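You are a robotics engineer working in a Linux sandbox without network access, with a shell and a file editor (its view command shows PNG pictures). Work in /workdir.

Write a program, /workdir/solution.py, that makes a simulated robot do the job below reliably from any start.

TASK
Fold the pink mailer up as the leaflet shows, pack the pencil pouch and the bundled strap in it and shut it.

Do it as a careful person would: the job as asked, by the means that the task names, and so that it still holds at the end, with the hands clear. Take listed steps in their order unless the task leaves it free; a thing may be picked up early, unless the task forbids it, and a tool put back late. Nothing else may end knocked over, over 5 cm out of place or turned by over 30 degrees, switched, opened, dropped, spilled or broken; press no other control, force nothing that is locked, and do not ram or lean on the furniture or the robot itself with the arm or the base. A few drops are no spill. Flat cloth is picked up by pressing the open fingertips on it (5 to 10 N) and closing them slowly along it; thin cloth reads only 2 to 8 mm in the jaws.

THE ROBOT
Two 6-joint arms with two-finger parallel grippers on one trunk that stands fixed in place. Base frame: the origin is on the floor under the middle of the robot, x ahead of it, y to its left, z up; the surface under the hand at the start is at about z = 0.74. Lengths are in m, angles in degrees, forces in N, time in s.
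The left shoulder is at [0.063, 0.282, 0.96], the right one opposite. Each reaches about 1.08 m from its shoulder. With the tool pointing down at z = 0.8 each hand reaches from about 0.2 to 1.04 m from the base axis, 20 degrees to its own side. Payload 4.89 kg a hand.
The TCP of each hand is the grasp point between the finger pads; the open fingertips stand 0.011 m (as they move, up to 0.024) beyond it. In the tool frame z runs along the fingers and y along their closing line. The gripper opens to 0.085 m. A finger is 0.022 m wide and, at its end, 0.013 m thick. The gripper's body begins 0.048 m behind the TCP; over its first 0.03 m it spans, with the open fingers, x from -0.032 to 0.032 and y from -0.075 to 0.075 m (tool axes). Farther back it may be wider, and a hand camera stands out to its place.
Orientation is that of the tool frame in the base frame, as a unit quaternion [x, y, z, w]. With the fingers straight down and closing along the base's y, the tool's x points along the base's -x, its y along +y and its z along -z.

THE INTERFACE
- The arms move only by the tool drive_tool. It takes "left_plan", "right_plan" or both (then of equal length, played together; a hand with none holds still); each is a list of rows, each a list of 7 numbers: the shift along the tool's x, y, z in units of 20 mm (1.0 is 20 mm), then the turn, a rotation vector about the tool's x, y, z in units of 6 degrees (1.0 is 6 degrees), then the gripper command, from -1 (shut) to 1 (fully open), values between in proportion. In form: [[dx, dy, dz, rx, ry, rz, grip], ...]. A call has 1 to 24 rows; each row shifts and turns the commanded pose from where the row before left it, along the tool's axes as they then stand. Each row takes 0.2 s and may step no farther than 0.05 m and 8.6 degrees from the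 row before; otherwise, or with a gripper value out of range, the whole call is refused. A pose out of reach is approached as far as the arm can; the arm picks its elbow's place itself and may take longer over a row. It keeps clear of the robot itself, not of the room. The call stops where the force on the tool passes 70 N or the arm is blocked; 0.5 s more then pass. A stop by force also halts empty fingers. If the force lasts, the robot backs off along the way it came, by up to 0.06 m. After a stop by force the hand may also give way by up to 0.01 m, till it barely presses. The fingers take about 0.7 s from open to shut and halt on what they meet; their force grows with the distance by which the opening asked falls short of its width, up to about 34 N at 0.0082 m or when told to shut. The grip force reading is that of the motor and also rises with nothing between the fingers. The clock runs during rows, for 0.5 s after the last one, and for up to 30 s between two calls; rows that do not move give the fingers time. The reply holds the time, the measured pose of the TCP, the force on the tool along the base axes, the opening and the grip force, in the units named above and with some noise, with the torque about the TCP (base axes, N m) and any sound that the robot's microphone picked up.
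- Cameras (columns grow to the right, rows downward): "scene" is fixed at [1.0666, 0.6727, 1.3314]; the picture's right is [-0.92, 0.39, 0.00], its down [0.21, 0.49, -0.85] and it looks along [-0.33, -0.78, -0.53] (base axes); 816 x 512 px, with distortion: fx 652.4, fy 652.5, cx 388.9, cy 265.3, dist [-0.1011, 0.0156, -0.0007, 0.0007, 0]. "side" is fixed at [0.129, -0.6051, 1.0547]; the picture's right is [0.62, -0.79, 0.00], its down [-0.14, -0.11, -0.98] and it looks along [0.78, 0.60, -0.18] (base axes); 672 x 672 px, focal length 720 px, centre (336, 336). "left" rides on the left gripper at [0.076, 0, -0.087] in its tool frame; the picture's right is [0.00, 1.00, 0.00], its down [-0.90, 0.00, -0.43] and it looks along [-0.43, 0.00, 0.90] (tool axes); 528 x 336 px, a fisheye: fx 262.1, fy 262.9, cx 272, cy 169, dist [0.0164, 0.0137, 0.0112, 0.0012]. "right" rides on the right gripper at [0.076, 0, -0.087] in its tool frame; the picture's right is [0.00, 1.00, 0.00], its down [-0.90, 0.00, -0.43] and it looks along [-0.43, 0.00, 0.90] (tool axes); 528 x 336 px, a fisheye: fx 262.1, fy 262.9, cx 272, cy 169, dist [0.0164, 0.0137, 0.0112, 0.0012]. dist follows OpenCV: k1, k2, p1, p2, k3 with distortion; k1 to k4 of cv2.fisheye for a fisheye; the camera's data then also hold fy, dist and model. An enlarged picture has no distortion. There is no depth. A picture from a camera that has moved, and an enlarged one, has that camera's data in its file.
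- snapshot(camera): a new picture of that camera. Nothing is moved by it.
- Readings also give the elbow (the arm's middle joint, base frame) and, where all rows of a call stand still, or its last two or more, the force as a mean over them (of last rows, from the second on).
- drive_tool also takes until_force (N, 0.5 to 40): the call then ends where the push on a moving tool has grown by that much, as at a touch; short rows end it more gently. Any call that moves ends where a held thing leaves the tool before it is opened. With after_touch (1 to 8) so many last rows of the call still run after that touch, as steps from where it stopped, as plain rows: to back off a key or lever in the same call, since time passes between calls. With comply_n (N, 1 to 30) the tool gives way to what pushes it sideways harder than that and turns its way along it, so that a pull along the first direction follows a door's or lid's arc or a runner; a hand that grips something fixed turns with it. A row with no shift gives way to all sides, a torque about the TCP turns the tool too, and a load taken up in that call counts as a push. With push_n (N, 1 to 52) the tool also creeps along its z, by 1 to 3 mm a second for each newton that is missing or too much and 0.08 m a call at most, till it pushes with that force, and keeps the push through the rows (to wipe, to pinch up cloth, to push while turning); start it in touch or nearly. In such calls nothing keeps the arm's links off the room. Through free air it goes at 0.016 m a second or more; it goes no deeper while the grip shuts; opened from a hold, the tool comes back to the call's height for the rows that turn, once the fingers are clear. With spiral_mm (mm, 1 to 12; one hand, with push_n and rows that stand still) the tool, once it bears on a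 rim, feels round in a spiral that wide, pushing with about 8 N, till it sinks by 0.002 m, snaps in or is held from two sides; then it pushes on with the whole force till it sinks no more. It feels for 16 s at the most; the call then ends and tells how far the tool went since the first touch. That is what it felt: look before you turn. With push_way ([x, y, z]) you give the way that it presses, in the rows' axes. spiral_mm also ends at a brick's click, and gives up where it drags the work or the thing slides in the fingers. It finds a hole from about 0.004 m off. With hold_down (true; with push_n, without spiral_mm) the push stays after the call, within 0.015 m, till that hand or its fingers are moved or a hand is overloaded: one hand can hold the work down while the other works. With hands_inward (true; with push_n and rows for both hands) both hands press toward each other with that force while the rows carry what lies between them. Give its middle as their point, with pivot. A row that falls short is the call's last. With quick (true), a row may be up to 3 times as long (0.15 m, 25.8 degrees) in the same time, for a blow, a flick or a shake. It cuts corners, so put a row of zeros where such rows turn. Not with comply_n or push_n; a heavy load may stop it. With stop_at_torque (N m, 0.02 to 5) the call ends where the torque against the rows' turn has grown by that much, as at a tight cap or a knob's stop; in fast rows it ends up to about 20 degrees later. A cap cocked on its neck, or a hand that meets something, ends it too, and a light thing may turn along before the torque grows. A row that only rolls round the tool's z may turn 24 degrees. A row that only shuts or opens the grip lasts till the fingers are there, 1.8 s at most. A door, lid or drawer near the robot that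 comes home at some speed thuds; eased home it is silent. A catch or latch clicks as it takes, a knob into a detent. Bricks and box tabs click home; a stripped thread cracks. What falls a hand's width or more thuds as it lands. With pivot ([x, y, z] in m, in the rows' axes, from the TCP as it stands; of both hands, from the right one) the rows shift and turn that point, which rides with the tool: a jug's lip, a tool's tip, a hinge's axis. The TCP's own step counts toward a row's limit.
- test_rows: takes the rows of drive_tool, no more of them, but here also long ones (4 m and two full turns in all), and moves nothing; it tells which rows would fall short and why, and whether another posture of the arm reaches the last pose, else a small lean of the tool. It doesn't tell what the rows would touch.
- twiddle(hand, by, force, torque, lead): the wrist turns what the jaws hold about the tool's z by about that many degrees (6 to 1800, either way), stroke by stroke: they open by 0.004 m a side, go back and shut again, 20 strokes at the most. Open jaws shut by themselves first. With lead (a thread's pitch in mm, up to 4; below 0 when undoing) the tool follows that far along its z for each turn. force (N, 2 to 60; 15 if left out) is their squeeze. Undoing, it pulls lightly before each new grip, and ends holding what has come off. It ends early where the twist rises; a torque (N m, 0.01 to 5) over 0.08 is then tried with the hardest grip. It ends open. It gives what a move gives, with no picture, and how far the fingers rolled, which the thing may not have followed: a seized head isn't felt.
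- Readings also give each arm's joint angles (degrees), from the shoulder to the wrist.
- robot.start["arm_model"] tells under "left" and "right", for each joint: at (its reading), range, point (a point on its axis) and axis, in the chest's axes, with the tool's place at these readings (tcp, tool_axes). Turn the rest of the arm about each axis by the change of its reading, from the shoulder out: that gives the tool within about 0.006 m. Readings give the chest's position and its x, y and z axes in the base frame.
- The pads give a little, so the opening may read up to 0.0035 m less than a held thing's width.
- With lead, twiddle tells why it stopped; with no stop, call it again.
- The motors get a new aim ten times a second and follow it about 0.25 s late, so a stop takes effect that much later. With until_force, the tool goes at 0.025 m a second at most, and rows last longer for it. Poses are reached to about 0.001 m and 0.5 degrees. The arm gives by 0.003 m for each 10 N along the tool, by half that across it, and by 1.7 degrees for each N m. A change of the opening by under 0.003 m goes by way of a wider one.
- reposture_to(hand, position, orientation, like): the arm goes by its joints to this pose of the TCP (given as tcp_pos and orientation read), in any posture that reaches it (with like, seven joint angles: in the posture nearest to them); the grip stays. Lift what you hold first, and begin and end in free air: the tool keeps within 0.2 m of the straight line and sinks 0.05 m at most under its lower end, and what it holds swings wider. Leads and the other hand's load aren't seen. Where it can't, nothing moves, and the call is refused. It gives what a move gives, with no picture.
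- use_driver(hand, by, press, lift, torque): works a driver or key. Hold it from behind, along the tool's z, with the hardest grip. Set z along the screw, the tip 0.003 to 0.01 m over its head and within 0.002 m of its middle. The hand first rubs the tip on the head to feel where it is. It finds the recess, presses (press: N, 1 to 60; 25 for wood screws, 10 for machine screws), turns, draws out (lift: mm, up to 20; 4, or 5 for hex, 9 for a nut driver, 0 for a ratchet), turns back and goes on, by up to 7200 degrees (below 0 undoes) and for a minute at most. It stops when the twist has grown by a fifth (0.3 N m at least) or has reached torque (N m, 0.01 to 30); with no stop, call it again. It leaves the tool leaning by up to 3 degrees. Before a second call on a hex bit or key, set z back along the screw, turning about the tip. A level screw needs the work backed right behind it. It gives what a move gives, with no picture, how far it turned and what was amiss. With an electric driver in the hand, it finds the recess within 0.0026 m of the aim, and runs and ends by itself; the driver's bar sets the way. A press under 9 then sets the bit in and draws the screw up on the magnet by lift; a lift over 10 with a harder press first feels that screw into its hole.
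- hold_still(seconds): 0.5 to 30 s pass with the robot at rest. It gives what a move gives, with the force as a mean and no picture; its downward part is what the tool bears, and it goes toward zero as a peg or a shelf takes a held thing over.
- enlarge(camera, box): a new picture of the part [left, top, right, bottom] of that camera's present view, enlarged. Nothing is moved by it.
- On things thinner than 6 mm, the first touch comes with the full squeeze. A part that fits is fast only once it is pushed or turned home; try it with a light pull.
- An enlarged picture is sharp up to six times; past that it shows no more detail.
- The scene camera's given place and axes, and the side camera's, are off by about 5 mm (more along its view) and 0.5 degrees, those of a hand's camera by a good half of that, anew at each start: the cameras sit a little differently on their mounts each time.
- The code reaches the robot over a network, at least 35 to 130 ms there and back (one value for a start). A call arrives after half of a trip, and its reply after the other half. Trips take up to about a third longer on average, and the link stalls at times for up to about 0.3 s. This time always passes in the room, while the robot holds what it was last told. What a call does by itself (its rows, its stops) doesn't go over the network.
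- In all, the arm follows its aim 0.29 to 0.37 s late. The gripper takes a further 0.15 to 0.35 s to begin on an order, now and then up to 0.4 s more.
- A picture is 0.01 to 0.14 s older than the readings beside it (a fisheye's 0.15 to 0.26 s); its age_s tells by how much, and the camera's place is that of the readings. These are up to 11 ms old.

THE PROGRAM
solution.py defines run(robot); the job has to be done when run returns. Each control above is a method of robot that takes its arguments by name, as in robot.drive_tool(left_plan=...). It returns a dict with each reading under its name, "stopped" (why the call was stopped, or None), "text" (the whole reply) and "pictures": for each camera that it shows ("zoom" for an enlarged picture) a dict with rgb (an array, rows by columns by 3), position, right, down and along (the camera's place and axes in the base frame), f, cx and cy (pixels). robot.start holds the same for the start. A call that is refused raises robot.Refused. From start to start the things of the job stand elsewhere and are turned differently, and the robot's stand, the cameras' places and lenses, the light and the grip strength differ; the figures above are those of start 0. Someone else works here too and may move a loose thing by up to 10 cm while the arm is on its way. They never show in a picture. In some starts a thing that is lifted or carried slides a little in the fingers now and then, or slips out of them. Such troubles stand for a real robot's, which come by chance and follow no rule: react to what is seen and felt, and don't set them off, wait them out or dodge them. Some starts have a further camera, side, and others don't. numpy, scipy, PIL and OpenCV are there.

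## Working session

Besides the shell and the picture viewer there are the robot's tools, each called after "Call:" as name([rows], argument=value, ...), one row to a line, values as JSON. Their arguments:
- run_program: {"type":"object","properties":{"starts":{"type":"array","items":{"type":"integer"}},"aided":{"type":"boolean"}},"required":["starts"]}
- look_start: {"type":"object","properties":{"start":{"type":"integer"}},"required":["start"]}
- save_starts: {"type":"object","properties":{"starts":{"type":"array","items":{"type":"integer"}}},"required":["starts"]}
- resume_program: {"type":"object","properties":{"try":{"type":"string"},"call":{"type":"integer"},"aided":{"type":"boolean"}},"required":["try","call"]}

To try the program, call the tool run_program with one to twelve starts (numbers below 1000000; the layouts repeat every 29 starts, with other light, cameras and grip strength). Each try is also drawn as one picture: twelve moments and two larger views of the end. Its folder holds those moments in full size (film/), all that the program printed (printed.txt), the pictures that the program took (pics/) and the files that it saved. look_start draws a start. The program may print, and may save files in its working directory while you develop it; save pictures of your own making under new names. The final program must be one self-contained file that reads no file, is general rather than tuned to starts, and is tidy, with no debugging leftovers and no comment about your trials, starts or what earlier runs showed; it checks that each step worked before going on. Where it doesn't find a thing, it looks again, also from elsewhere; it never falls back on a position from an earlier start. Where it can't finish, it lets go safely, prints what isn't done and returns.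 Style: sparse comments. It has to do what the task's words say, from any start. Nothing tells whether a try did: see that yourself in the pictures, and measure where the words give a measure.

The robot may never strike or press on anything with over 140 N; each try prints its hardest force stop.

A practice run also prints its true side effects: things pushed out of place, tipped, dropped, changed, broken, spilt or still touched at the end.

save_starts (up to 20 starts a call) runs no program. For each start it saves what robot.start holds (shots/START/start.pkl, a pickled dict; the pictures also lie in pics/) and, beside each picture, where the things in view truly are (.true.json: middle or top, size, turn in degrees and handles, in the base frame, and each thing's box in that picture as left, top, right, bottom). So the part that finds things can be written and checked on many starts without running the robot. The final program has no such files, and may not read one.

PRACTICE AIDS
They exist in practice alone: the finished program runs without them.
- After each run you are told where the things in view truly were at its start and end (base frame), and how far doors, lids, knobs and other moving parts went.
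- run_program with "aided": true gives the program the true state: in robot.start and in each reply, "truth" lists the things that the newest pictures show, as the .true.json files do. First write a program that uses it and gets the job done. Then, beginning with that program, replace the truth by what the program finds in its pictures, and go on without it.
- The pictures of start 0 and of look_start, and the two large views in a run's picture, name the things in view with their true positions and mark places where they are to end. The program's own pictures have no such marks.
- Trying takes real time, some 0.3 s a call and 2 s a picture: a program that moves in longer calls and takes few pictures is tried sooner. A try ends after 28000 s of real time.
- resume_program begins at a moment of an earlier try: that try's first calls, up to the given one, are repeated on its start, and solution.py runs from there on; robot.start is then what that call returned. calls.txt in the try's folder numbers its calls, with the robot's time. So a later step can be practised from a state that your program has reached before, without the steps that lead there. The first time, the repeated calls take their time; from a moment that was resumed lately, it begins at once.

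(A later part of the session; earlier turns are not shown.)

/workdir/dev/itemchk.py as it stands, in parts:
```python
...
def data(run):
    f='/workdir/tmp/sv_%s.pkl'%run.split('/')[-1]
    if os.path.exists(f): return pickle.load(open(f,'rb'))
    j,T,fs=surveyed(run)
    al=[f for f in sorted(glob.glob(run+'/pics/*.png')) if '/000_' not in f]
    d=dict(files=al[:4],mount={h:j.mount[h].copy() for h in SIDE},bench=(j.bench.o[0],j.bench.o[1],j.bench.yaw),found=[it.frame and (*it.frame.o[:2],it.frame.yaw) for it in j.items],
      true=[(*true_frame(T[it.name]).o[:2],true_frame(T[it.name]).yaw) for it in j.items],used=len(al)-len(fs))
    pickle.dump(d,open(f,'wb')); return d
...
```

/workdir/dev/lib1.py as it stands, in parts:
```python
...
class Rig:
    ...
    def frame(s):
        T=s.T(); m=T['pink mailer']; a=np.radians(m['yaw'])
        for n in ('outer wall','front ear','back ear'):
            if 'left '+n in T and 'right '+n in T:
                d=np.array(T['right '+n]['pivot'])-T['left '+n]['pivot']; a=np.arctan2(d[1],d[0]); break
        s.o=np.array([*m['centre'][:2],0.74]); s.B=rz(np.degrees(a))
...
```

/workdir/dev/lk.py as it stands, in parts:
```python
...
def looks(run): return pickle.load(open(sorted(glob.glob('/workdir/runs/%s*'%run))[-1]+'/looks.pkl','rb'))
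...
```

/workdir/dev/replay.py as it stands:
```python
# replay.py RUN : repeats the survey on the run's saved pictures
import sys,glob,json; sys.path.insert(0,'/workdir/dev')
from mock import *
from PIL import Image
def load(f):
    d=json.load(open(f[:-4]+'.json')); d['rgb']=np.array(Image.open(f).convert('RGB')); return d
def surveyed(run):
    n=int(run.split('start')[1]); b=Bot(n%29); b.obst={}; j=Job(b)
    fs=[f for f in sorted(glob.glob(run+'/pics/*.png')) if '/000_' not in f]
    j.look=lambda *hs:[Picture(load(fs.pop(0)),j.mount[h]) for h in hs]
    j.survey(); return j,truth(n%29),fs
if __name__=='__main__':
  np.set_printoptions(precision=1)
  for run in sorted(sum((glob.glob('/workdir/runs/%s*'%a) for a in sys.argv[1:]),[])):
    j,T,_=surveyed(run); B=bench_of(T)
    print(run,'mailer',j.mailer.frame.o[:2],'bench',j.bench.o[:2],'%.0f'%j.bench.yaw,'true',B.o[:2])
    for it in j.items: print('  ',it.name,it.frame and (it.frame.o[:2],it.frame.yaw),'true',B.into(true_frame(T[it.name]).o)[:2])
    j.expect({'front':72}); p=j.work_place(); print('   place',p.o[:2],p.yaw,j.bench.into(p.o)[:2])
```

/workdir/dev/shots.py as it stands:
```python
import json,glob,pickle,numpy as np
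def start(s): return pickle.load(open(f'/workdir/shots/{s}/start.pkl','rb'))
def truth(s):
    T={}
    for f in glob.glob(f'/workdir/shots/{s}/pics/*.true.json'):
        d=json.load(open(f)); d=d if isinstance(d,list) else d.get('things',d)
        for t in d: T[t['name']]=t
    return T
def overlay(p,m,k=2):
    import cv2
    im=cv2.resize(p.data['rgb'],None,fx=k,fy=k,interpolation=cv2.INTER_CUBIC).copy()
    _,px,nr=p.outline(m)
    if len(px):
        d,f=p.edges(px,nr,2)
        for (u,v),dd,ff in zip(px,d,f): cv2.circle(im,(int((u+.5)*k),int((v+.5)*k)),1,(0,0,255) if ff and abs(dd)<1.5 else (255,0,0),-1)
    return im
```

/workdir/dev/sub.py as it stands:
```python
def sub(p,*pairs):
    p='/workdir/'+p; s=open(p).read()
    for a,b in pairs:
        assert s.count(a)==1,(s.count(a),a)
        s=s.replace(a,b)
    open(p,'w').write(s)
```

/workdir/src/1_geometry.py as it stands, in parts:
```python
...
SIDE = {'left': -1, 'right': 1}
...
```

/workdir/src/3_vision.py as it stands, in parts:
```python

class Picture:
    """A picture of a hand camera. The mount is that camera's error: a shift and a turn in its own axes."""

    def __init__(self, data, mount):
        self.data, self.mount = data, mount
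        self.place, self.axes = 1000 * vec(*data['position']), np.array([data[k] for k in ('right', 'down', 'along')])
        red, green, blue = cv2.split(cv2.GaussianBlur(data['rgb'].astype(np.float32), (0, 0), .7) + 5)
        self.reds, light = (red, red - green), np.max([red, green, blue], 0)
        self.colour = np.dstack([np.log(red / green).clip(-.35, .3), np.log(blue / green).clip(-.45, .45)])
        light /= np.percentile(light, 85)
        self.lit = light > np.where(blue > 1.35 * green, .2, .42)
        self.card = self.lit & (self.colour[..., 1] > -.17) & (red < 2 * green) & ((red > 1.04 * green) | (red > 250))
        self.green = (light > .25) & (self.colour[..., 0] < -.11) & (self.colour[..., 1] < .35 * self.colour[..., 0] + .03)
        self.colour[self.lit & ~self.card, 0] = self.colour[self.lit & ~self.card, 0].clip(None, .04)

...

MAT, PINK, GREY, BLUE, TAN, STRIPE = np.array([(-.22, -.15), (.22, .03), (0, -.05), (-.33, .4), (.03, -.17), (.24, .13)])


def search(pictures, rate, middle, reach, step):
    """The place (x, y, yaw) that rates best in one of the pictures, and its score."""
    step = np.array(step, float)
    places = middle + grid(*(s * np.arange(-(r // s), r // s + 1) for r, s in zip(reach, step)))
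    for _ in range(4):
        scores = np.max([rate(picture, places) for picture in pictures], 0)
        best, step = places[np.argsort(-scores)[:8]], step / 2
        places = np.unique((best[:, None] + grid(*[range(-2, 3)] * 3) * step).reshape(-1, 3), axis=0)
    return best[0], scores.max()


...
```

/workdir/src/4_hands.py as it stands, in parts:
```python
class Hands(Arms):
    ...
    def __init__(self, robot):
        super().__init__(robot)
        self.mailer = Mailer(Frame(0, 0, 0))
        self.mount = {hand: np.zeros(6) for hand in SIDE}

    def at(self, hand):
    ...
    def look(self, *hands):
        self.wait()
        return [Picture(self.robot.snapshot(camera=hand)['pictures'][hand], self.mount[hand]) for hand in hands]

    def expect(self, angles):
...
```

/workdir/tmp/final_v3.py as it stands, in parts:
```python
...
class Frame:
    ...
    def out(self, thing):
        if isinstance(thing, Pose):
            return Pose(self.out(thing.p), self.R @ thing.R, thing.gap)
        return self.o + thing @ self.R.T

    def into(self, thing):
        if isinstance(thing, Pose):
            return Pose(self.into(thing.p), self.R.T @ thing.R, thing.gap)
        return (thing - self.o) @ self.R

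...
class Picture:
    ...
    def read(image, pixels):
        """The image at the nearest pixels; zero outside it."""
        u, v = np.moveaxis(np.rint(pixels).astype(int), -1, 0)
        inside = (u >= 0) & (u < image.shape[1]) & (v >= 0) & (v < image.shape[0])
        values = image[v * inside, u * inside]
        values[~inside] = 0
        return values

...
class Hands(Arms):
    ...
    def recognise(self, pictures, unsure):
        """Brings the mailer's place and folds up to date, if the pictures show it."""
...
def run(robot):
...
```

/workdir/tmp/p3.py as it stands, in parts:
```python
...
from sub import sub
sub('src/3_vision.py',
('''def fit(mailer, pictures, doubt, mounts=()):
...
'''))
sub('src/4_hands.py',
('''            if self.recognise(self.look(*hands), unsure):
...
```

```bash
cd /workdir; cat src/1_geometry.py; cat src/2_motion.py
```

```text
"""Folds the pink mailer, packs the pouch and the strap and shuts the lid.

Lengths are in mm, angles in degrees. The mailer's frame lies under the middle of its base:
X to the right as seen from the robot, Y toward the lid, Z up.
"""
import cv2
import numpy as np
from scipy import ndimage, spatial
from scipy.spatial.transform import Rotation

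SIDE = {'left': -1, 'right': 1}
OTHER = {'left': 'right', 'right': 'left'}
OUTWARD = {'left': 180, 'right': 0}
ACROSS, BACK, UP = np.eye(3)
BENCH = 740.0
FULL = 85.0
PAD = 6.5
CARD = 3.0
TRIES = 7


class Trouble(Exception):
    pass


def vec(*v):
    return np.array(v, float)


def unit(v):
    return v / np.linalg.norm(v, axis=-1, keepdims=True)


def turn(axis, degrees):
    return cv2.Rodrigues(unit(np.asarray(axis, float)) * np.radians(degrees))[0]


def heading(degrees):
    return vec(np.cos(np.radians(degrees)), np.sin(np.radians(degrees)), 0)


def grid(*axes):
    return np.stack(np.meshgrid(*axes, indexing='ij'), -1).reshape(-1, len(axes)).astype(float)


def tool(camera_to, lean_to=0, lean=0):
    """Fingers down, the hand camera toward one azimuth, the hand leaning toward another."""
    return turn(heading(lean_to + 90), lean) @ turn(UP, camera_to - 180) @ np.diag([-1., 1, -1])


def from_side(hand, lean):
    """The hand leans to its own side, camera on top."""
    return tool(OUTWARD[hand] + 180, OUTWARD[hand], lean)


def from_front(lean):
    return tool(270, 270, lean)


def tip_reach(gap):
    """How far the fingertips stand beyond the TCP."""
    return np.sqrt(57 ** 2 - (gap / 2 - 6.2) ** 2) - 33


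class Pose:
    """TCP place, tool axes and jaw opening."""

    def __init__(self, p, R, gap):
        self.p, self.R, self.gap = np.asarray(p, float), R, gap

    @classmethod
    def of_tip(cls, point, R, gap=0, x=0, y=0):
        return cls(point - R @ vec(x, y, tip_reach(gap)), R, gap)

    @classmethod
    def of_paddle(cls, point, R, toward):
        """The shut fingers, with the edge of their tip that leads that way at the point."""
        lead = np.clip(8 * R.T @ toward, -1, 1)
        return cls.of_tip(point, R, 0, 11 * lead[0], PAD * lead[1])

    @classmethod
    def of_finger(cls, point, R, gap, toward):
        """The open finger on that side, with the inner edge of its tip at the point."""
        return cls.of_tip(point, R, gap, 0, gap / 2 * np.sign(R[:, 1] @ toward))

    def tip(self):
        return self.p + self.R[:, 2] * tip_reach(self.gap)

    def shifted(self, by):
        return Pose(self.p + by, self.R, self.gap)

    def back(self, by):
        return self.shifted(-by * self.R[:, 2])

    def raised(self, height):
        return self.shifted(UP * max(0, height - self.tip()[2]))

    def turned(self, point, axis, degrees):
        Q = turn(axis, degrees)
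        return Pose(point + Q @ (self.p - point), Q @ self.R, self.gap)

    def jaws(self, gap):
        return Pose(self.p, self.R, gap)

    def loaded(self, force, torque):
        """The aim at which the yielding arm stands here under this load."""
        give = self.R @ (vec(.15, .15, .3) * (self.R.T @ force))
        twist = Rotation.from_rotvec(-np.radians(1.7) * np.asarray(torque)).as_matrix()
        return Pose(self.p - give, twist @ self.R, self.gap)


class Frame:
    """An upright frame in the base frame."""

    def __init__(self, x, y, yaw, z=BENCH):
        self.o, self.yaw, self.R = vec(x, y, z), yaw, turn(UP, yaw)

    def out(self, thing):
        if isinstance(thing, Pose):
            return Pose(self.out(thing.p), self.R @ thing.R, thing.gap)
        return self.o + thing @ self.R.T

    def into(self, thing):
        if isinstance(thing, Pose):
            return Pose(self.into(thing.p), self.R.T @ thing.R, thing.gap)
        return (thing - self.o) @ self.R

    def apart(self, other):
        """How far a point 100 mm from the origin may lie from its place in the other frame."""
        return np.linalg.norm((self.o - other.o)[:2]) + 100 * np.linalg.norm(self.R[:, 0] - other.R[:, 0])


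def placed(points, places, z):
    """The points in the base frame for each of the places (x, y, yaw)."""
    spin = np.exp(1j * np.radians(places[:, 2:]))
    flat = (points[:, 0] + 1j * points[:, 1]) * spin + places[:, :1] + 1j * places[:, 1:2]
    return np.stack([flat.real, flat.imag, np.broadcast_to(z + points[:, 2], flat.shape)], -1)


class Panel:
    """A panel of the flat blank. It extends one way from its crease, which lies so far that way from the origin."""

    def __init__(self, parent, way, crease, corners):
        self.parent, self.way = parent, way
        self.pivot, self.axis = crease * way + UP * CARD / 2, np.cross(way, UP)
        corners = np.array([(x, y, CARD / 2) for x, y in corners])
        following = np.roll(corners, -1, 0)
        sense = np.sign(np.cross(corners, following)[:, 2].sum())
        rim, along = [], []
        for a, b in zip(corners, following):
            n = int(np.linalg.norm(b - a) / 6) + 1
            rim += [a + (b - a) * (i + .5) / n for i in range(n)]
            along += [sense * unit(b - a)] * n
        self.rim, self.along = np.array(rim), np.array(along)
        self.outward = np.cross(self.along, UP)


def blank():
    def both(*half):
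        return list(half) + [(-x, y) for x, y in reversed(half)]

    def flip(corners, kx, ky=1):
        return [(kx * x, ky * y) for x, y in corners]

    panels = {
        'base': Panel(None, BACK, 0, both((90.8, -54), (90.8, 54))),
        'front': Panel('base', -BACK, 54, both((4, -103), (9, -107), (10.5, -112.8), (87.5, -112.8), (87.5, -54))),
        'back': Panel('base', BACK, 54, both((87.5, 54), (87.5, 113.6))),
        'lid': Panel('back', BACK, 113.6, both((79.3, 113.6), (79.3, 217.6))),
        'tuck': Panel('lid', BACK, 217.6, both((74.9, 217.6), (74.9, 250), (71.3, 259.5), (63.8, 266.4), (54.5, 269.8)))}
    ear = [(87.5, 56), (132, 56), (136.8, 61), (136.8, 94.5), (112, 109), (87.5, 111)]
    wing = [(79.3, 115.5), (94, 119), (108, 129.3), (122.6, 147.5), (128.9, 160), (128.9, 192.8), (79.3, 210.7)]
    inner = [(156.7, 51.3), (212.7, 48), (212.7, 38), (215.2, 37), (215.2, 20), (212.7, 19)]
    for hand, k in SIDE.items():
        for name, parent, crease, corners in (
                ('front ear', 'front', 87.5, flip(ear, 1, -1)),
                ('back ear', 'back', 87.5, ear),
                ('wing', 'lid', 79.3, wing),
                ('outer', 'base', 90.8, [(90.8, -55), (149.8, -55), (149.8, 55), (90.8, 55)]),
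                ('top', hand + ' outer', 149.8, [(149.8, -51.3), (156.7, -51.3), (156.7, 51.3), (149.8, 51.3)]),
                ('inner', hand + ' top', 156.7, inner + flip(inner, 1, -1)[::-1])):
            panels[hand + ' ' + name] = Panel(parent, k * ACROSS, crease, flip(corners, k))
    return panels


PANELS = blank()
OWNER = np.concatenate([[name] * len(panel.rim) for name, panel in PANELS.items()])
LATCHED = 90, 90, 90
SIDE_SHAPES = [LATCHED, *grid((0, 15, 30, 45), [0, 40], [0]), *grid((45, 60, 75), [40], [70])]


def creases(name):
    """A hand's name stands for the three creases of the side flap on its side."""
    return [name + ' outer', name + ' top', name + ' inner'] if name in SIDE else [name]


def ears(hand):
    return [hand + ' back ear', hand + ' front ear']


class Mailer:
    """Where the mailer stands and how far each crease is folded."""

    def __init__(self, frame, angles=None):
        self.frame, self.angle = frame, dict(angles or dict.fromkeys(PANELS, 0.))

    def folded(self, angles):
        return Mailer(self.frame, {**self.angle, **angles})

    def motion(self, name):
        """The turn and shift that take a panel from the flat blank to where it is."""
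        panel = PANELS[name]
        if panel.parent is None:
            return np.eye(3), np.zeros(3)
        R, shift = self.motion(panel.parent)
        Q = turn(panel.axis, self.angle[name])
        return R @ Q, shift + R @ (panel.pivot - Q @ panel.pivot)

    def point(self, name, out, aside, above=-CARD / 2):
        """A point so far out from a panel's crease, by default on the outer face; aside is its X or Y when flat."""
        panel = PANELS[name]
        R, shift = self.motion(name)
        return shift + R @ (panel.pivot + out * panel.way + aside * np.abs(panel.axis) + above * UP)

    def pushing(self, name, angle, out, aside, R):
        """The shut fingers on the outer face of a panel that is folded so far."""
        bent = self.folded({name: angle})
        return Pose.of_paddle(bent.point(name, out, aside), R, bent.motion(name)[0] @ UP)

    def rim(self):
        """Points round every panel, with the directions along the rim and away from the panel."""
        parts = []
        for name, panel in PANELS.items():
            R, shift = self.motion(name)
            parts.append(np.stack([panel.rim @ R.T + shift, panel.along @ R.T, panel.outward @ R.T]))
        return np.concatenate(parts, 1)


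class Linkage:
    """Kinematics of one arm, from the model that the robot gives."""
    JOINTS = [0, 1, 3, 4, 5, 6]

    def __init__(self, start, hand):
        model = start['arm_model'][hand]
        chest, axes = 1000 * vec(*start['chest position']), np.array(start['chest axes'])
        self.home = np.array(model['at'])[self.JOINTS]
        self.low, self.high = np.array(model['range'])[self.JOINTS].T
        self.points = chest + 1000 * np.array(model['point'])[self.JOINTS] @ axes
        self.axes = unit(np.array(model['axis'])[self.JOINTS] @ axes)
        self.tcp = chest + 1000 * np.array(model['tcp']) @ axes
        self.tool = Rotation.from_matrix((np.array(model['tool_axes']) @ axes).T).as_matrix()

    def forward(self, q):
        """TCP, tool axes, and each joint's point and axis."""
        spins = Rotation.from_rotvec(self.axes * np.radians(q - self.home)[:, None]).as_matrix()
        R, shift, points, axes = np.eye(3), np.zeros(3), [], []
        for point, axis, spin in zip(self.points, self.axes, spins):
            points.append(R @ point + shift)
            axes.append(R @ axis)
            R = R @ spin
            shift = points[-1] - R @ point
        return R @ self.tcp + shift, R @ self.tool, np.array(points), np.array(axes)

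    def follow(self, q, pose):
        """The joint angles after going straight to the pose, limits aside; None if out of reach."""
        for _ in range(60):
            p, R, points, axes = self.forward(q)
            miss = np.r_[pose.p - p, 200 * spin_of(pose.R @ R.T)]
            size = np.linalg.norm(miss)
            if size < .5:
                return q
            J = np.vstack([np.cross(axes, p - points).T, 200 * axes.T])
            change = np.degrees(J.T @ np.linalg.solve(J @ J.T + 25 * np.eye(6), miss * min(1, 70 / size)))
            q = q + change * min(1, 20 / np.abs(change).max())
        return None

    def posture(self, pose):
        """Joint angles for the pose with the elbow up and the wrist as at the start."""
        swing = Rotation.align_vectors([pose.R[:, 2]], [self.tool[:, 2]])[0].as_matrix()
        q = self.follow(self.home, Pose(pose.p, swing @ self.tool, 0))
        q = q if q is None else self.follow(q, pose)
        if q is not None:
            q[5] = (q[5] + 180) % 360 - 180
        return q

    def drawn_in(self, pose):
        """The pose, brought as far toward the robot as the arm's length asks."""
        for _ in range(12):
            q = self.posture(pose)
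            if q is not None and q[2] > 14:
                break
            pose = pose.shifted(-20 * unit(pose.p * (1, 1, 0)))
        return pose

    def reaches(self, *poses):
        """Whether the arm can go through the poses in one posture."""
        q = self.posture(poses[0])
        for pose in poses:
            q = q if q is None else self.follow(q, pose)
            if q is None or np.any(q < self.low + 3) or np.any(q > self.high - 3) or q[2] < 14:
                return False
        return True


def spin_of(R):
    return Rotation.from_matrix(R).as_rotvec()


class Arms:
    """Moves the hands through poses in the base frame and keeps track of their aims."""

    def __init__(self, robot):
        self.robot, self.reply, self.heard, self.aim = robot, robot.start, '', {}
        self.linkage = {hand: Linkage(robot.start, hand) for hand in SIDE}
        for hand in SIDE:
            self.rebase(hand, self.gap(hand))

    def gap(self, hand):
        return min(FULL, 1000 * self.reply[hand + '_opening'])

    def force(self, hand):
        return vec(*self.reply.get(hand + '_mean force', self.reply[hand + '_wrist_force']))

    def pose(self, hand):
        R = Rotation.from_quat(self.reply[hand + '_orientation']).as_matrix()
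        return Pose(1000 * vec(*self.reply[hand + '_tcp_pos']), R, self.gap(hand))

    def rebase(self, hand, gap=None):
        """Takes the aim anew from the readings."""
        now = self.pose(hand).jaws(self.aim[hand].gap if gap is None else gap)
        if np.linalg.norm(self.force(hand)) > 2:
            now = now.loaded(self.force(hand), self.reply[hand + '_torque'])
        self.aim[hand] = now

    def across(self, hand, start, goal):
        """Poses from start to goal: the fingertips go straight, the wrist turns within its limits."""
        arm = self.linkage[hand]
        a, b = arm.posture(start), arm.posture(goal)
        if a is None or not arm.reaches(goal):
            raise Trouble('the %s hand cannot reach its place' % hand)
        n = int(np.abs(b - a)[3:].max() / 30) + 1
        return [Pose.of_tip(start.tip() + t * (goal.tip() - start.tip()), arm.forward(a + t * (b - a))[1], goal.gap)
                for t in np.arange(1, n) / n] + [goal]

    def rows(self, paths, step, swing):
        at = {hand: self.aim[hand] for hand in paths}
        rows = {hand: [] for hand in paths}
        for goals in zip(*paths.values()):
            legs = {hand: (goal.p - at[hand].p, spin_of(at[hand].R.T @ goal.R), goal) for hand, goal in zip(paths, goals)}
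            n = max(max(np.linalg.norm(shift) / step, np.degrees(np.linalg.norm(spin)) / swing)
                    for shift, spin, _ in legs.values())
            n = max(1, int(np.ceil(n)))
            for hand, (shift, spin, goal) in legs.items():
                R = at[hand].R
                for gap in np.linspace(at[hand].gap, goal.gap, n + 1)[1:]:
                    grip = np.clip(2 * gap / FULL - 1, -1, 1)
                    rows[hand].append([float(v) for v in (*(R.T @ shift / n / 20), *(np.degrees(spin) / n / 6), grip)])
                    R = R @ Rotation.from_rotvec(spin / n).as_matrix()
                at[hand] = goal
        return rows

    def move(self, paths, step=40, swing=8, **options):
        """Returns why the move was stopped, or None."""
        rows = self.rows(paths, step, swing)
        if not options:
            rows = {hand: plan + [[0.] * 6 + plan[-1][6:]] for hand, plan in rows.items()}
        for first in range(0, len(next(iter(rows.values()))), 24):
            plans = {hand + '_plan': plan[first:first + 24] for hand, plan in rows.items()}
            self.reply = self.robot.drive_tool(**plans, **options)
            self.heard += str(self.reply.get('heard', ''))
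            if self.reply['stopped']:
                for hand in paths:
                    self.rebase(hand, (plans[hand + '_plan'][-1][6] + 1) * FULL / 2)
                return self.reply['stopped']
        for hand, path in paths.items():
            free = not options and np.linalg.norm(self.force(hand)) < 2.5
            self.aim[hand] = self.pose(hand).jaws(path[-1].gap) if free else path[-1]
        return None

    def wait(self, seconds=.5):
        self.reply = self.robot.hold_still(seconds=seconds)
```

```bash
cd /workdir; cat dev/wrap.py; echo ----; cat dev/ends.py; echo ---; cat dev/mock.py; echo; cat dev/sub.py; nproc; free -g
```

```text
import pickle, traceback, sys, time
np.set_printoptions(precision=1, suppress=True, linewidth=200)
def short(n): return ''.join(w[0] for w in n.split())
TN = {'front': 'front wall', 'back': 'back wall', 'lid': 'lid', 'tuck': 'tuck flap'}
for h in SIDE:
    TN.update({h + ' front ear': h + ' front ear', h + ' back ear': h + ' back ear', h + ' wing': h + ' lid wing', h + ' outer': h + ' outer wall', h + ' top': h + ' wall top', h + ' inner': h + ' inner wall'})
class Count:
    def __init__(s, r, n): s.r, s.n, s.start, s.Refused = r, n, r.start, r.Refused
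    def __getattr__(s, k):
        def f(**kw):
            s.n += 1
            return getattr(s.r, k)(**kw)
        return f
_fit = fit
def fit(*a):
    m, q = _fit(*a); SHARES.append(round(float(q), 2)); return m, q
SHARES = []; LOOKS = []; OUT = []
def say(*a):
    OUT.append(' '.join(map(str, a)))
class Dev(Job):
    def T(s): return {t['name'].replace('pink mailer ', ''): t for t in s.reply.get('truth', [])}
    def true_frame(s):
        T = s.T()
        if 'pink mailer' not in T: return None
        m = T['pink mailer']; a = m['yaw']
        if 'left outer wall' in T and 'right outer wall' in T:
            d = np.array(T['right outer wall']['pivot']) - T['left outer wall']['pivot']; a = np.degrees(np.arctan2(d[1], d[0]))
        return Frame(m['centre'][0] * 1000, m['centre'][1] * 1000, a)
    def where(s):
        return '/'.join('%s:%d' % (f.name, f.lineno) for f in traceback.extract_stack() if f.name in Job.__dict__ and f.name not in ('attempt', '__init__'))[-34:]
    def status(s, seen=False):
        T, F = s.T(), s.true_frame()
        if F is None: return ''
        e = s.mailer.frame.into(F.o)
        out = 'box %.1f %.1f y%.1f t%s |' % (e[0], e[1], F.yaw - s.mailer.frame.yaw, T['pink mailer'].get('tilt'))
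        for n, tn in TN.items():
            if tn in T and (abs(T[tn]['now']) > 3 or s.mailer.angle[n] > 3):
                out += ' %s=%.0f' % (short(n), T[tn]['now'])
                if seen and abs(T[tn]['now'] - s.mailer.angle[n]) > 2: out += '(%.0f)' % s.mailer.angle[n]
        return out
    def move(s, paths, **kw):
        h0 = len(s.heard); st = super().move(paths, **kw); h = next(iter(paths))
        say('  #%d' % s.robot.n, s.where(), h[0], s.stands(h).tip().round(0), 'w%.1f' % s.gap(h), 'F', (s.force(h) @ s.mailer.frame.R).round(0), s.status(), s.heard[h0:], (st or '')[:50])
        return st
    def look(s, *hands):
        P = super().look(*hands)
        LOOKS.append(dict(n=s.robot.n, where=s.where(), hands=hands, data=[p.data for p in P], state=s.state(), truth=s.T(), poses={h: (s.pose(h).p, s.pose(h).R, s.gap(h)) for h in SIDE}))
        return P
    def recognise(s, pictures, unsure):
        SHARES.clear(); ok = super().recognise(pictures, unsure); LOOKS[-1]['unsure'] = unsure
        say('SEE #%d L%d' % (s.robot.n, len(LOOKS) - 1), s.where(), ok, SHARES, s.status(True))
        return ok
    def photos(s):
        from PIL import Image
        ims = [s.robot.snapshot(camera=c)['pictures'][c]['rgb'] for c in SIDE]
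        for c in 'scene', 'side':
            d = s.robot.start['pictures'].get(c)
            if d:
                v = np.array([d['right'], d['down'], d['along']]) @ (s.mailer.frame.out(vec(0, 0, 70)) / 1000 - d['position']); u, w = v[:2] / v[2] * d['f'] + (d['cx'], d['cy']); r = .2 * d['f'] / v[2]
                H, W = d['rgb'].shape[:2]; box = [int(max(0, u - r)), int(max(0, w - r * .64)), int(min(W, u + r)), int(min(H, w + r * .64))]
                try: ims.append(s.robot.enlarge(camera=c, box=box)['pictures']['zoom']['rgb'])
                except Exception as e: say('nozoom', e)
        M = Image.new('RGB', (1320, 840))
        for i, im in enumerate(ims): M.paste(Image.fromarray(im).resize((660, 420)), (i % 2 * 660, i // 2 * 420))
        M.save('x_%d.png' % s.robot.n)
    def spot(s, item, hand):
        r = super().spot(item, hand); s.item(item, item.frame); return r
    def item(s, item, f):
        t = s.T().get(item.name)
        if t and f: say('ITEM L%d' % (len(LOOKS) - 1), item.name, 'err', f.into(np.array(t['centre']) * 1000)[:2], '%.0f' % ((t['yaw'] - f.yaw + 90) % 180 - 90), 'at', s.mailer.frame.into(np.array(t['centre']) * 1000))
        else: say('ITEM L%d' % (len(LOOKS) - 1), item.name, f and s.mailer.frame.into(f.o))
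    def state(s):
        fr = lambda f: f and [float(f.o[0]), float(f.o[1]), float(f.yaw)]
        extra = {k: v for k, v in vars(s).items() if isinstance(v, (str, bool, int, set)) and k != 'heard'}
        return dict(frame=fr(s.mailer.frame), angle={k: float(v) for k, v in s.mailer.angle.items()}, mount={h: m.tolist() for h, m in s.mount.items()},
                    bench=fr(s.bench), items=[fr(i.frame) for i in s.items], extra=extra, gaps={h: float(a.gap) for h, a in s.aim.items()})
    def restore(s, d):
        fr = lambda f: f and Frame(*f)
        s.mailer = Mailer(fr(d['frame']), d['angle']); s.bench = fr(d['bench']); vars(s).update(d['extra'])
        for h in SIDE: s.mount[h][:] = d['mount'][h]; s.rebase(h, d['gaps'][h])
        for i, f in zip(s.items, d['items']): i.frame = fr(f)
def run(robot):
    n0 = 0
    if STATE: robot.start['arm_model'] = STATE['model']; n0 = STATE['n']
    job = Dev(Count(robot, n0)); states = {}; fails = 0; t0 = time.time()
    if STATE: job.restore(STATE)
    let_go = job.let_go
    def logged():
        nonlocal fails
        e = sys.exc_info()[1]; fails += 1
        if isinstance(e, Trouble):
            msg = 'TROUBLE #%d %s %s %s' % (job.robot.n, e, ['%s:%d' % (f.name, f.lineno) for f in traceback.extract_tb(e.__traceback__)][1:5], job.status())
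            say(msg); print(msg[:260]); say('TEXT', job.reply.get('text', '')[:300].replace('\n', ' ')); job.photos()
        if fails > RETRIES: raise SystemExit
        let_go()
    job.let_go = logged
    try:
        for i, (name, step, unsure) in enumerate(job.steps()):
            if not FIRST <= i <= LAST: continue
            states[i] = dict(job.state(), n=job.robot.n, model=robot.start['arm_model'])
            say('STEP', i, name, '#%d' % job.robot.n, 't%.0f' % job.reply['time'])
            job.attempt(step, unsure)
            if i == 0:
                say('SEE', job.status(), job.mount, 'bench', job.bench.o, job.bench.yaw)
                for it in job.items: job.item(it, it.frame)
        states[LAST + 1] = dict(job.state(), n=job.robot.n, model=robot.start['arm_model'])
        job.wait(20); T = job.T(); print('done', job.status(), 'wing z', [T[n]['centre'][2] for n in T if 'wing' in n])
    except (SystemExit, Trouble) as e: say('FAILED', repr(e)); print('FAILED', repr(e))
    finally:
        say('END', 'real %.0f' % (time.time() - t0))
        open('log.txt', 'w').write('\n'.join(OUT) + '\n'); pickle.dump(states, open('states.pkl', 'wb')); pickle.dump(LOOKS, open('looks.pkl', 'wb'))
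----
import sys,glob
from PIL import Image,ImageDraw
fs=[]
for a in sys.argv[1:]:
    for d in sorted(glob.glob('/workdir/runs/'+a+'*')):
        fs+=[f for f in sorted(glob.glob(d+'/pics/*_[lr]*.png'))][-2:]
W,H=300,220; M=Image.new('RGB',(6*W,H*((len(fs)+5)//6))); D=ImageDraw.Draw(M)
for i,f in enumerate(fs):
    M.paste(Image.open(f).crop((140,0,390,183)).resize((W,H)),(i%6*W,i//6*H)); D.text((i%6*W+3,i//6*H+3),f.split('/')[3]+' '+f.split('/')[-1],fill=(255,255,0))
M.save('/workdir/tmp/m1.png')
---
import sys,glob; sys.path.insert(0,'/workdir/dev')
from shots import *
import kin
exec(''.join(open(f).read() for f in sorted(glob.glob('/workdir/src/*.py'))))
np.set_printoptions(precision=0,suppress=True,linewidth=200)
_lf=lid_fold
def true_frame(t): return Frame(t['centre'][0]*1000,t['centre'][1]*1000,t['yaw'])
class Bot:
    Refused=KeyError
    def __init__(s,n):
        s.start=start(n); s.L={h:Linkage(s.start,h) for h in SIDE}; s.q={h:s.L[h].home.copy() for h in SIDE}; s.K={h:kin.Arm(h) for h in SIDE}
        s.P={h:Pose(*s.L[h].forward(s.q[h])[:2],85) for h in SIDE}; s.notes={}; s.stage=''; s.calls=0; s.t=0; s.obst=None
    def note(s,key,v,info):
        k=(s.stage,key)
        if k not in s.notes or v<s.notes[k][0]: s.notes[k]=(round(v),info)
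    def reply(s):
        r={'stopped':None}
        for h,p in s.P.items():
            r.update({h+'_tcp_pos':p.p/1000,h+'_orientation':Rotation.from_matrix(p.R).as_quat(),h+'_opening':max(p.gap,3)/1000,h+'_wrist_force':[0,0,0],h+'_torque':[0,0,0]})
        return r
    def hold_still(s,seconds): return s.reply()
    def drive_tool(s,**kw):
        s.calls+=1; n=len(kw.get('left_plan') or kw['right_plan']); s.t+=.2*n+.5
        import inspect; where=[f.function+':%d'%f.lineno for f in inspect.stack(0) if f.function in Job.__dict__ and f.function!='__init__'][:1]
        for i in range(n):
            for h in SIDE:
                if h+'_plan' not in kw: continue
                r=np.array(kw[h+'_plan'][i]); p=s.P[h]; assert np.linalg.norm(r[:3])<=2.5 and np.linalg.norm(r[3:6])*6<=8.6
                s.P[h]=p=Pose(p.p+p.R@r[:3]*20,p.R@Rotation.from_rotvec(np.radians(r[3:6]*6)).as_matrix(),(r[6]+1)*42.5)
                L=s.L[h]; q=L.follow(s.q[h],p)
                if q is None: s.note(h+' reach',-1,where); continue
                m=np.minimum(q-L.low,L.high-q); m[2]=min(q[2]-14,164-q[2])
                if m.min()<8: s.note(h+' J%d'%(m.argmin()+1),m.min(),where)
                if np.abs(q-s.q[h]).max()>30: s.note(h+' jump',-np.abs(q-s.q[h]).max(),where)
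                s.q[h]=q; s.K[h].q=q
            if i%3==2 or i==n-1:
                d=kin.between(s.K['left'],s.K['right'],s.P['left'].gap,s.P['right'].gap) if FULLCHECK else (99,)
                if d[0]<15: s.note('arms',d[0],(d[1:],where))
                for h in SIDE:
                    if h+'_plan' not in kw: continue
                    for k,v,r in kin.body(s.K[h],s.P[h].gap):
                        for nm,tree in s.obst.items():
                            d=tree.query(v,distance_upper_bound=r+15)[0].min()-r
                            if d<(15 if nm!='box' else 2.5): s.note(h+' '+nm,d,(k,where))
        r=s.reply()
        if kw.get('until_force')==3: r['stopped']='touch'
        return r
lid_fold=lambda m,p:90 if p[0] is None else _lf(m,p)
class Mock(Job):
    def look(s,*h): return [None]
    def recognise(s,p,u): return True
    def feel(s,*a): pass
    def spot(s,item,hand): return True
    def work_place(s):
        if 'AT' not in os.environ: return super().work_place()
        x,d=map(float,os.environ['AT'].split(',')); return Frame(*s.bench.out(vec(x,d,0))[:2],np.clip(s.bench.yaw,-106,-74))
    def draw_near(s,item):
        super().draw_near(item); m=s.mailer.frame.into(item.frame.o)*(1,1,0); w=vec(205*np.sign(m[0]),170,0)-m; w*=min(1,110/np.linalg.norm(w))
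        item.frame=Frame(*s.mailer.frame.out(m+w)[:2],item.frame.yaw); print('   drag',item.name,m[:2],w[:2])
    def pick(s,item):
        s.robot.obst.pop(item.name); item.slid=lambda *a:0; r=super().pick(item); item.find=lambda *a:Frame(*s.mailer.frame.o[:2],s.mailer.frame.yaw); s.picks=getattr(s,'picks',[])+[r]; return r
    def survey(s):
        T=s.T; s.overview(720,230); m=true_frame(T['pink mailer']); x,y,_=m.o
        s.travel({hand: s.mailer.frame.into(Pose.of_tip(vec(x-50, y/2 - k * 170, BENCH + 300), tool(180, 0, 10))) for hand, k in SIDE.items()}, 300)
        s.mailer=Mailer(m); s.bench=bench_of(T)
        for it in s.items: it.frame=true_frame(T[it.name])
def bench_of(T):
    if T['pencil pouch']['centre'][0]<.7:
        T['pivot pin']=dict(centre=[.838,-.322],yaw=-45,size=[.016,.016,.046]); T['press ram']=dict(centre=[.944,-.216],yaw=-45,size=[.02,.02,.096])
    if 'pivot pin' not in T:
        r=([T[n]['centre'] for n in ('press ram','return spring') if n in T]+[[0,T['pencil pouch']['centre'][1]-.55]])[0]; T['pivot pin']=dict(centre=[.715,r[1]],yaw=-90,size=[.016,.016,.046])
    p=true_frame(T['pivot pin']); return Frame(*p.out(vec(-650,-130,0))[:2],p.yaw)
def obstacles(T):
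    B=bench_of(T); O={}; lf=true_frame(T['leaflet']) if 'leaflet' in T else Frame(*B.out(vec(270,556,0))[:2],B.yaw)
    g=grid(np.arange(-210,211,10),np.arange(0,1.01,.03)); O['leaflet']=lf.out(np.c_[g[:,0],-96+186*g[:,1],265*g[:,1]])
    for n,t in T.items():
        if n in('pivot pin','press ram','return spring','ball grip','pencil pouch','bundled strap'):
            h=np.array(t['size'])*500; O[n]=true_frame(t).out(kin.boxpts(-h*[1,1,0],h*[1,1,2]))
    return {k:spatial.KDTree(v) for k,v in O.items()}
FULLCHECK='arms' in sys.argv
import os; LAST=int(os.environ.get('LAST',99)); FROM=int(os.environ.get('FROM',0))
if __name__=='__main__':
  for n in [int(a) for a in sys.argv[1:] if a.isdigit()]:
    b=Bot(n); j=Mock(b); j.T=truth(n); b.obst=obstacles(j.T)
    for i,(name,step,_) in enumerate(j.steps()):
        b.stage=name
        if i>LAST: break
        FULLCHECK='arms' in sys.argv and i>=FROM
        if 'packing' in name: b.obst['box']=spatial.KDTree(j.mailer.frame.out(j.mailer.rim()[0]))
        else: b.obst.pop('box',0)
        try: step()
        except Trouble as e:
            import traceback; print('  TROUBLE',name,e,[f.name+':%d'%f.lineno for f in traceback.extract_tb(e.__traceback__)][1:3]); break
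    print(n,'at',j.mailer.frame.o[:2],j.mailer.frame.yaw,getattr(j,'carrier',''),getattr(j,'picks',''),'calls',b.calls,'t%.0f'%b.t)
    for (st,k),v in b.notes.items(): print('    ',st[-16:],'|',k,*v)

def sub(p,*pairs):
    p='/workdir/'+p; s=open(p).read()
    for a,b in pairs:
        assert s.count(a)==1,(s.count(a),a)
        s=s.replace(a,b)
    open(p,'w').write(s)
2
               total        used        free      shared  buff/cache   available
Mem:               3           0           3           0           0           3
Swap:              0           0           0
```

```bash
cd /workdir
cat > tmp/p1.py <<'E'
import sys; sys.path.insert(0,'dev')
from sub import sub
sub('src/3_vision.py',
('''

class Picture:
    """A picture of a hand camera. The mount is that camera's error: a shift and a turn in its own axes."""

    def __init__(self, data, mount):
''','''

# Colours are log(red / green) and log(blue / green).
MAT, PINK, GREY, BLUE, TAN, STRIPE = np.array([(-.22, -.15), (.22, .03), (0, -.05), (-.33, .4), (.03, -.17), (.24, .13)])


def white_balance(rgb):
    """The gains that give the green mat its usual colour in a picture of the bench."""
    logs = np.log(cv2.GaussianBlur(rgb.astype(np.float32), (0, 0), 2) + 5).reshape(-1, 3)
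    logs = logs[logs.max(1) > np.percentile(logs.max(1), 85) - 1]
    colours = logs[:, ::2] - logs[:, 1:2]
    green = -colours.sum(1)
    cast = np.median(colours[np.abs(green - np.percentile(green, 88)) < .08], 0) - MAT
    cast = np.insert(cast.clip(-.3, .3), 1, 0)
    return np.exp(cast.max() - cast).astype(np.float32)


class Picture:
    """A picture of a hand camera. The mount is that camera's error: a shift and a turn in its own axes."""

    def __init__(self, data, mount, gains=1):
'''),
('''        red, green, blue = cv2.split(cv2.GaussianBlur(data['rgb'].astype(np.float32), (0, 0), .7) + 5)
''','''        red, green, blue = cv2.split(np.minimum(gains * (cv2.GaussianBlur(data['rgb'].astype(np.float32), (0, 0), .7) + 5), 260))
'''),
('''MAT, PINK, GREY, BLUE, TAN, STRIPE = np.array([(-.22, -.15), (.22, .03), (0, -.05), (-.33, .4), (.03, -.17), (.24, .13)])


def search''','''def search'''))
sub('src/4_hands.py',
('''        self.mount = {hand: np.zeros(6) for hand in SIDE}
''','''        self.mount, self.gains = {hand: np.zeros(6) for hand in SIDE}, {}
'''),
('''        return [Picture(self.robot.snapshot(camera=hand)['pictures'][hand], self.mount[hand]) for hand in hands]
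''','''        return [self.develop(hand, self.robot.snapshot(camera=hand)['pictures'][hand]) for hand in hands]

    def develop(self, hand, data):
        if hand not in self.gains:
            self.gains[hand] = white_balance(data['rgb'])
        return Picture(data, self.mount[hand], self.gains[hand])
'''))
sub('dev/replay.py',("[Picture(load(fs.pop(0)),j.mount[h]) for h in hs]","[j.develop(h,load(fs.pop(0))) for h in hs]"))
E
python tmp/p1.py; ls runs/*/looks.pkl | tr '\n' ' '; du -sh runs
```

```text
runs/058_start1/looks.pkl runs/058_start13/looks.pkl runs/058_start16/looks.pkl runs/058_start19/looks.pkl runs/058_start8/looks.pkl runs/059_start3/looks.pkl runs/060_start1/looks.pkl runs/060_start3/looks.pkl runs/060_start7/looks.pkl runs/060_start8/looks.pkl runs/061_start10/looks.pkl runs/061_start12/looks.pkl runs/061_start3/looks.pkl runs/061_start7/looks.pkl runs/062_start10/looks.pkl runs/062_start12/looks.pkl runs/062_start2/looks.pkl runs/062_start3/looks.pkl runs/063_start10/looks.pkl runs/064_start10/looks.pkl runs/064_start16/looks.pkl runs/064_start2/looks.pkl runs/064_start5/looks.pkl runs/065_start1/looks.pkl runs/065_start10/looks.pkl runs/065_start14/looks.pkl runs/065_start16/looks.pkl runs/065_start2/looks.pkl runs/065_start3/looks.pkl runs/065_start5/looks.pkl runs/065_start8/looks.pkl runs/066_start10/looks.pkl runs/066_start14/looks.pkl runs/066_start2/looks.pkl runs/066_start8/looks.pkl runs/067_start0/looks.pkl runs/067_start1/looks.pkl runs/067_start14/looks.pkl runs/067_start2/looks.pkl runs/067_start4/looks.pkl runs/067_start6/looks.pkl runs/067_start7/looks.pkl runs/067_start9/looks.pkl runs/068_start11/looks.pkl runs/068_start3/looks.pkl runs/068_start5/looks.pkl runs/068_start9/looks.pkl runs/069_start12/looks.pkl runs/069_start13/looks.pkl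 runs/069_start15/looks.pkl runs/069_start16/looks.pkl runs/070_start12/looks.pkl runs/070_start17/looks.pkl runs/070_start18/looks.pkl runs/070_start19/looks.pkl runs/071_start30/looks.pkl runs/071_start39/looks.pkl runs/071_start43/looks.pkl runs/071_start45/looks.pkl runs/071_start58/looks.pkl runs/071_start62/looks.pkl runs/071_start65/looks.pkl runs/071_start67/looks.pkl runs/072_start45/looks.pkl runs/072_start59/looks.pkl runs/072_start68/looks.pkl runs/072_start72/looks.pkl runs/075_start22/looks.pkl runs/075_start23/looks.pkl runs/075_start42/looks.pkl runs/075_start51/looks.pkl runs/077_start107/looks.pkl runs/077_start112/looks.pkl runs/077_start53/looks.pkl runs/077_start71/looks.pkl runs/077_start87/looks.pkl runs/077_start94/looks.pkl 3.5G	runs
```

```bash
cd /workdir; cat > dev/cmpall.py <<'E'
# cmpall.py OUT RUN.. : v3 against the current src on all saved aided looks
import os; os.environ['OMP_NUM_THREADS']=os.environ['OPENBLAS_NUM_THREADS']='1'
import sys,glob,pickle; sys.path.insert(0,'/workdir/dev')
import numpy as np,cv2; cv2.setNumThreads(1)
OLD={}; exec(open('/workdir/tmp/final_v3.py').read(),OLD)
NEW={}; exec(''.join(open(f).read() for f in sorted(glob.glob('/workdir/src/*.py'))),NEW)
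TN = {'front': 'front wall', 'back': 'back wall', 'lid': 'lid', 'tuck': 'tuck flap'}
for h in 'left','right': TN.update({h + ' front ear': h + ' front ear', h + ' back ear': h + ' back ear', h + ' wing': h + ' lid wing', h + ' outer': h + ' outer wall', h + ' top': h + ' wall top', h + ' inner': h + ' inner wall'})
Q=[]
for M in OLD,NEW:
    def f(*a,_f=M['fit']):
        m,q=_f(*a); Q.append(float(q)); return m,q
    M['fit']=f
def see(M,l,gains):
    P=[M['Picture'](d,np.array(l['state']['mount'][h]),*([gains[h]] if M is NEW else [])) for h,d in zip(l['hands'],l['data'])]
    h=M['Hands'].__new__(M['Hands']); h.mailer=M['Mailer'](M['Frame'](*l['state']['frame']),l['state']['angle']); Q.clear()
    ok=h.recognise(P,l['unsure']); T=l['truth']; e=None
    if 'pink mailer' in T: e=h.mailer.frame.into(np.array(T['pink mailer']['centre'])*1000)[:2]
    names=[c for n in l['unsure'] for c in M['creases'](n)]
    return dict(ok=ok,share=Q[-1],e=e,ang={n:(h.mailer.angle[n],T[TN[n]]['now']) for n in names if TN[n] in T})
def one(run):
    L=pickle.load(open(run+'/looks.pkl','rb')); gains={}; out=[]
    for i,l in enumerate(L):
        for h,d in zip(l['hands'],l['data']):
            if h not in gains: gains[h]=NEW['white_balance'](d['rgb'])
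        if 'unsure' in l: out.append((run.split('/')[-1],i,l['where'],see(OLD,l,gains),see(NEW,l,gains),dict(gains)))
    return out
if __name__=='__main__':
    from multiprocessing import Pool
    runs=sorted(sum((glob.glob('/workdir/runs/%s*'%a) for a in sys.argv[2:]),[]))
    pickle.dump(sum(Pool(2).map(one,runs,1),[]),open(sys.argv[1],'wb'))
E
time python dev/cmpall.py tmp/cmp1.pkl 071 072 075 077
```

```text
real	8m11.543s
user	15m37.635s
sys	0m8.356s
```

```bash
cd /workdir; cat > dev/cmprep.py <<'E'
import pickle,sys,numpy as np
np.set_printoptions(precision=2,suppress=True,linewidth=200)
R=pickle.load(open(sys.argv[1],'rb')); print(len(R))
for k,n in (3,'old'),(4,'new'):
    S=np.array([r[k]['share'] for r in R]); E=np.array([np.linalg.norm(r[k]['e']) for r in R if r[k]['e'] is not None and r[k]['ok']])
    A=np.array([abs(a-b) for r in R if r[k]['ok'] for a,b in r[k]['ang'].values()])
    print(n,'fail',sum(not r[k]['ok'] for r in R),'share',np.percentile(S,(1,5,25,50)),'pos',np.percentile(E,(50,95,99,100)),'ang',np.percentile(A,(50,90,95,99,100)))
for r in R:
    o,n=r[3:5]; d={k:(round(o['ang'][k][0]),round(n['ang'][k][0]),round(n['ang'][k][1])) for k in n['ang'] if abs(o['ang'][k][0]-n['ang'][k][0])>5}
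    if o['ok']!=n['ok'] or abs(o['share']-n['share'])>.08 or d: print(r[0],r[1],r[2][-20:],o['ok'],n['ok'],'%.2f %.2f'%(o['share'],n['share']),d)
print('wings (old,new,true)')
print([(r[0][9:],k[0],round(r[3]['ang'][k][0]),round(r[4]['ang'][k][0]),round(r[4]['ang'][k][1])) for r in R for k in r[4]['ang'] if 'wing' in k])
print({r[0][9:]:[g.round(2).tolist() for g in r[5].values()] for r in R})
E
python dev/cmprep.py tmp/cmp1.pkl
```

```text
589
old fail 0 share [0.73 0.8  0.87 0.9 ] pos [1.06 3.04 4.24 5.48] ang [ 1.03  4.85  9.72 34.26 35.81]
new fail 0 share [0.75 0.8  0.87 0.9 ] pos [1.07 3.04 4.29 5.48] ang [ 1.06  4.92 10.09 34.26 35.79]
071_start30 21 1128/check_side:1105 True True 0.89 0.90 {'left top': (64, 91, 92)}
071_start58 18 1120/check_side:1105 True True 0.82 0.82 {'right top': (64, 58, 93)}
071_start62 23 1128/check_side:1105 True True 0.91 0.92 {'left top': (90, 63, 93)}
072_start45 22 1137/check_side:1114 True True 0.90 0.89 {'left top': (90, 63, 93)}
075_start23 18 1134/check_side:1119 True True 0.86 0.86 {'right top': (59, 64, 92)}
077_start71 22 1157/check_side:1134 True True 0.90 0.91 {'left top': (90, 62, 93)}
077_start87 22 1157/check_side:1134 True True 0.92 0.92 {'left top': (63, 90, 92)}
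wings (old,new,true)
[('30', 'r', 89, 89, 90), ('30', 'l', 83, 83, 83), ('39', 'l', 90, 90, 90), ('39', 'r', 95, 95, 83), ('43', 'l', 96, 98, 91), ('43', 'r', 76, 75, 87), ('58', 'r', 82, 82, 90), ('58', 'l', 100, 100, 92), ('62', 'r', 98, 99, 90), ('62', 'l', 82, 82, 90), ('65', 'r', 97, 97, 90), ('65', 'l', 86, 86, 88), ('67', 'r', 99, 97, 90), ('67', 'l', 76, 76, 90), ('45', 'r', 90, 90, 91), ('45', 'l', 88, 88, 85), ('59', 'r', 86, 86, 88), ('59', 'l', 89, 89, 89), ('68', 'l', 95, 95, 90), ('68', 'r', 85, 85, 85), ('72', 'l', 97, 97, 90), ('72', 'r', 78, 78, 89), ('22', 'l', 83, 83, 90), ('22', 'r', 90, 90, 82), ('23', 'r', 80, 80, 90), ('23', 'l', 100, 100, 87), ('42', 'l', 85, 85, 89), ('42', 'r', 86, 86, 84), ('51', 'l', 96, 96, 90), ('51', 'r', 83, 83, 86), ('107', 'r', 94, 94, 90), ('107', 'l', 83, 83, 86), ('112', 'l', 98, 99, 90), ('112', 'r', 76, 76, 85), ('53', 'r', 98, 98, 90), ('53', 'l', 76, 76, 89), ('71', 'l', 87, 87, 90), ('71', 'r', 85, 86, 82), ('87', 'r', 94, 94, 90), ('87', 'l', 87, 87, 87), ('94', 'r', 99, 99, 90), ('94', 'l', 84, 85, 85)]
{'30': [[1.0, 1.0, 1.0099999904632568], [1.0, 1.0299999713897705, 1.0499999523162842]], '39': [[1.0, 1.0299999713897705, 1.0299999713897705], [1.0, 1.0, 1.0199999809265137]], '43': [[1.0, 1.100000023841858, 1.149999976158142], [1.0, 1.0099999904632568, 1.0199999809265137]], '45': [[1.0, 1.0700000524520874, 1.0800000429153442], [1.0, 1.0199999809265137, 1.0]], '58': [[1.0, 1.0399999618530273, 1.100000023841858], [1.0, 1.0499999523162842, 1.100000023841858]], '62': [[1.059999942779541, 1.0299999713897705, 1.0], [1.090000033378601, 1.0499999523162842, 1.0]], '65': [[1.0, 1.0399999618530273, 1.0800000429153442], [1.0, 1.0499999523162842, 1.0700000524520874]], '67': [[1.0800000429153442, 1.0299999713897705, 1.0], [1.0399999618530273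, 1.0199999809265137, 1.0]], '59': [[1.1100000143051147, 1.0499999523162842, 1.0], [1.0800000429153442, 1.0399999618530273, 1.0]], '68': [[1.0399999618530273, 1.0199999809265137, 1.0], [1.0299999713897705, 1.0099999904632568, 1.0]], '72': [[1.0, 1.0, 1.0299999713897705], [1.0, 1.0700000524520874, 1.149999976158142]], '22': [[1.0, 1.0199999809265137, 1.059999942779541], [1.0, 1.0099999904632568, 1.0299999713897705]], '23': [[1.0, 1.0499999523162842, 1.0399999618530273], [1.0, 1.0099999904632568, 1.0099999904632568]], '42': [[1.0, 1.0299999713897705, 1.0], [1.0, 1.0399999618530273, 1.0199999809265137]], '51': [[1.0399999618530273, 1.0299999713897705, 1.0], [1.0399999618530273, 1.0299999713897705, 1.0]], '107': [[1.0, 1.0, 1.0199999809265137], [1.0499999523162842, 1.0099999904632568, 1.0]], '112': [[1.0399999618530273, 1.0, 1.0], [1.0199999809265137, 1.0, 1.0099999904632568]], '53': [[1.0199999809265137, 1.0199999809265137, 1.0], [1.0299999713897705, 1.0399999618530273, 1.0]], '71': [[1.090000033378601, 1.0399999618530273, 1.0], [1.0299999713897705, 1.0199999809265137, 1.0]], '87': [[1.0099999904632568, 1.0, 1.0099999904632568], [1.0, 1.0399999618530273, 1.0700000524520874]], '94': [[1.0, 1.0499999523162842, 1.059999942779541], [1.0, 1.0099999904632568, 1.0]]}
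```

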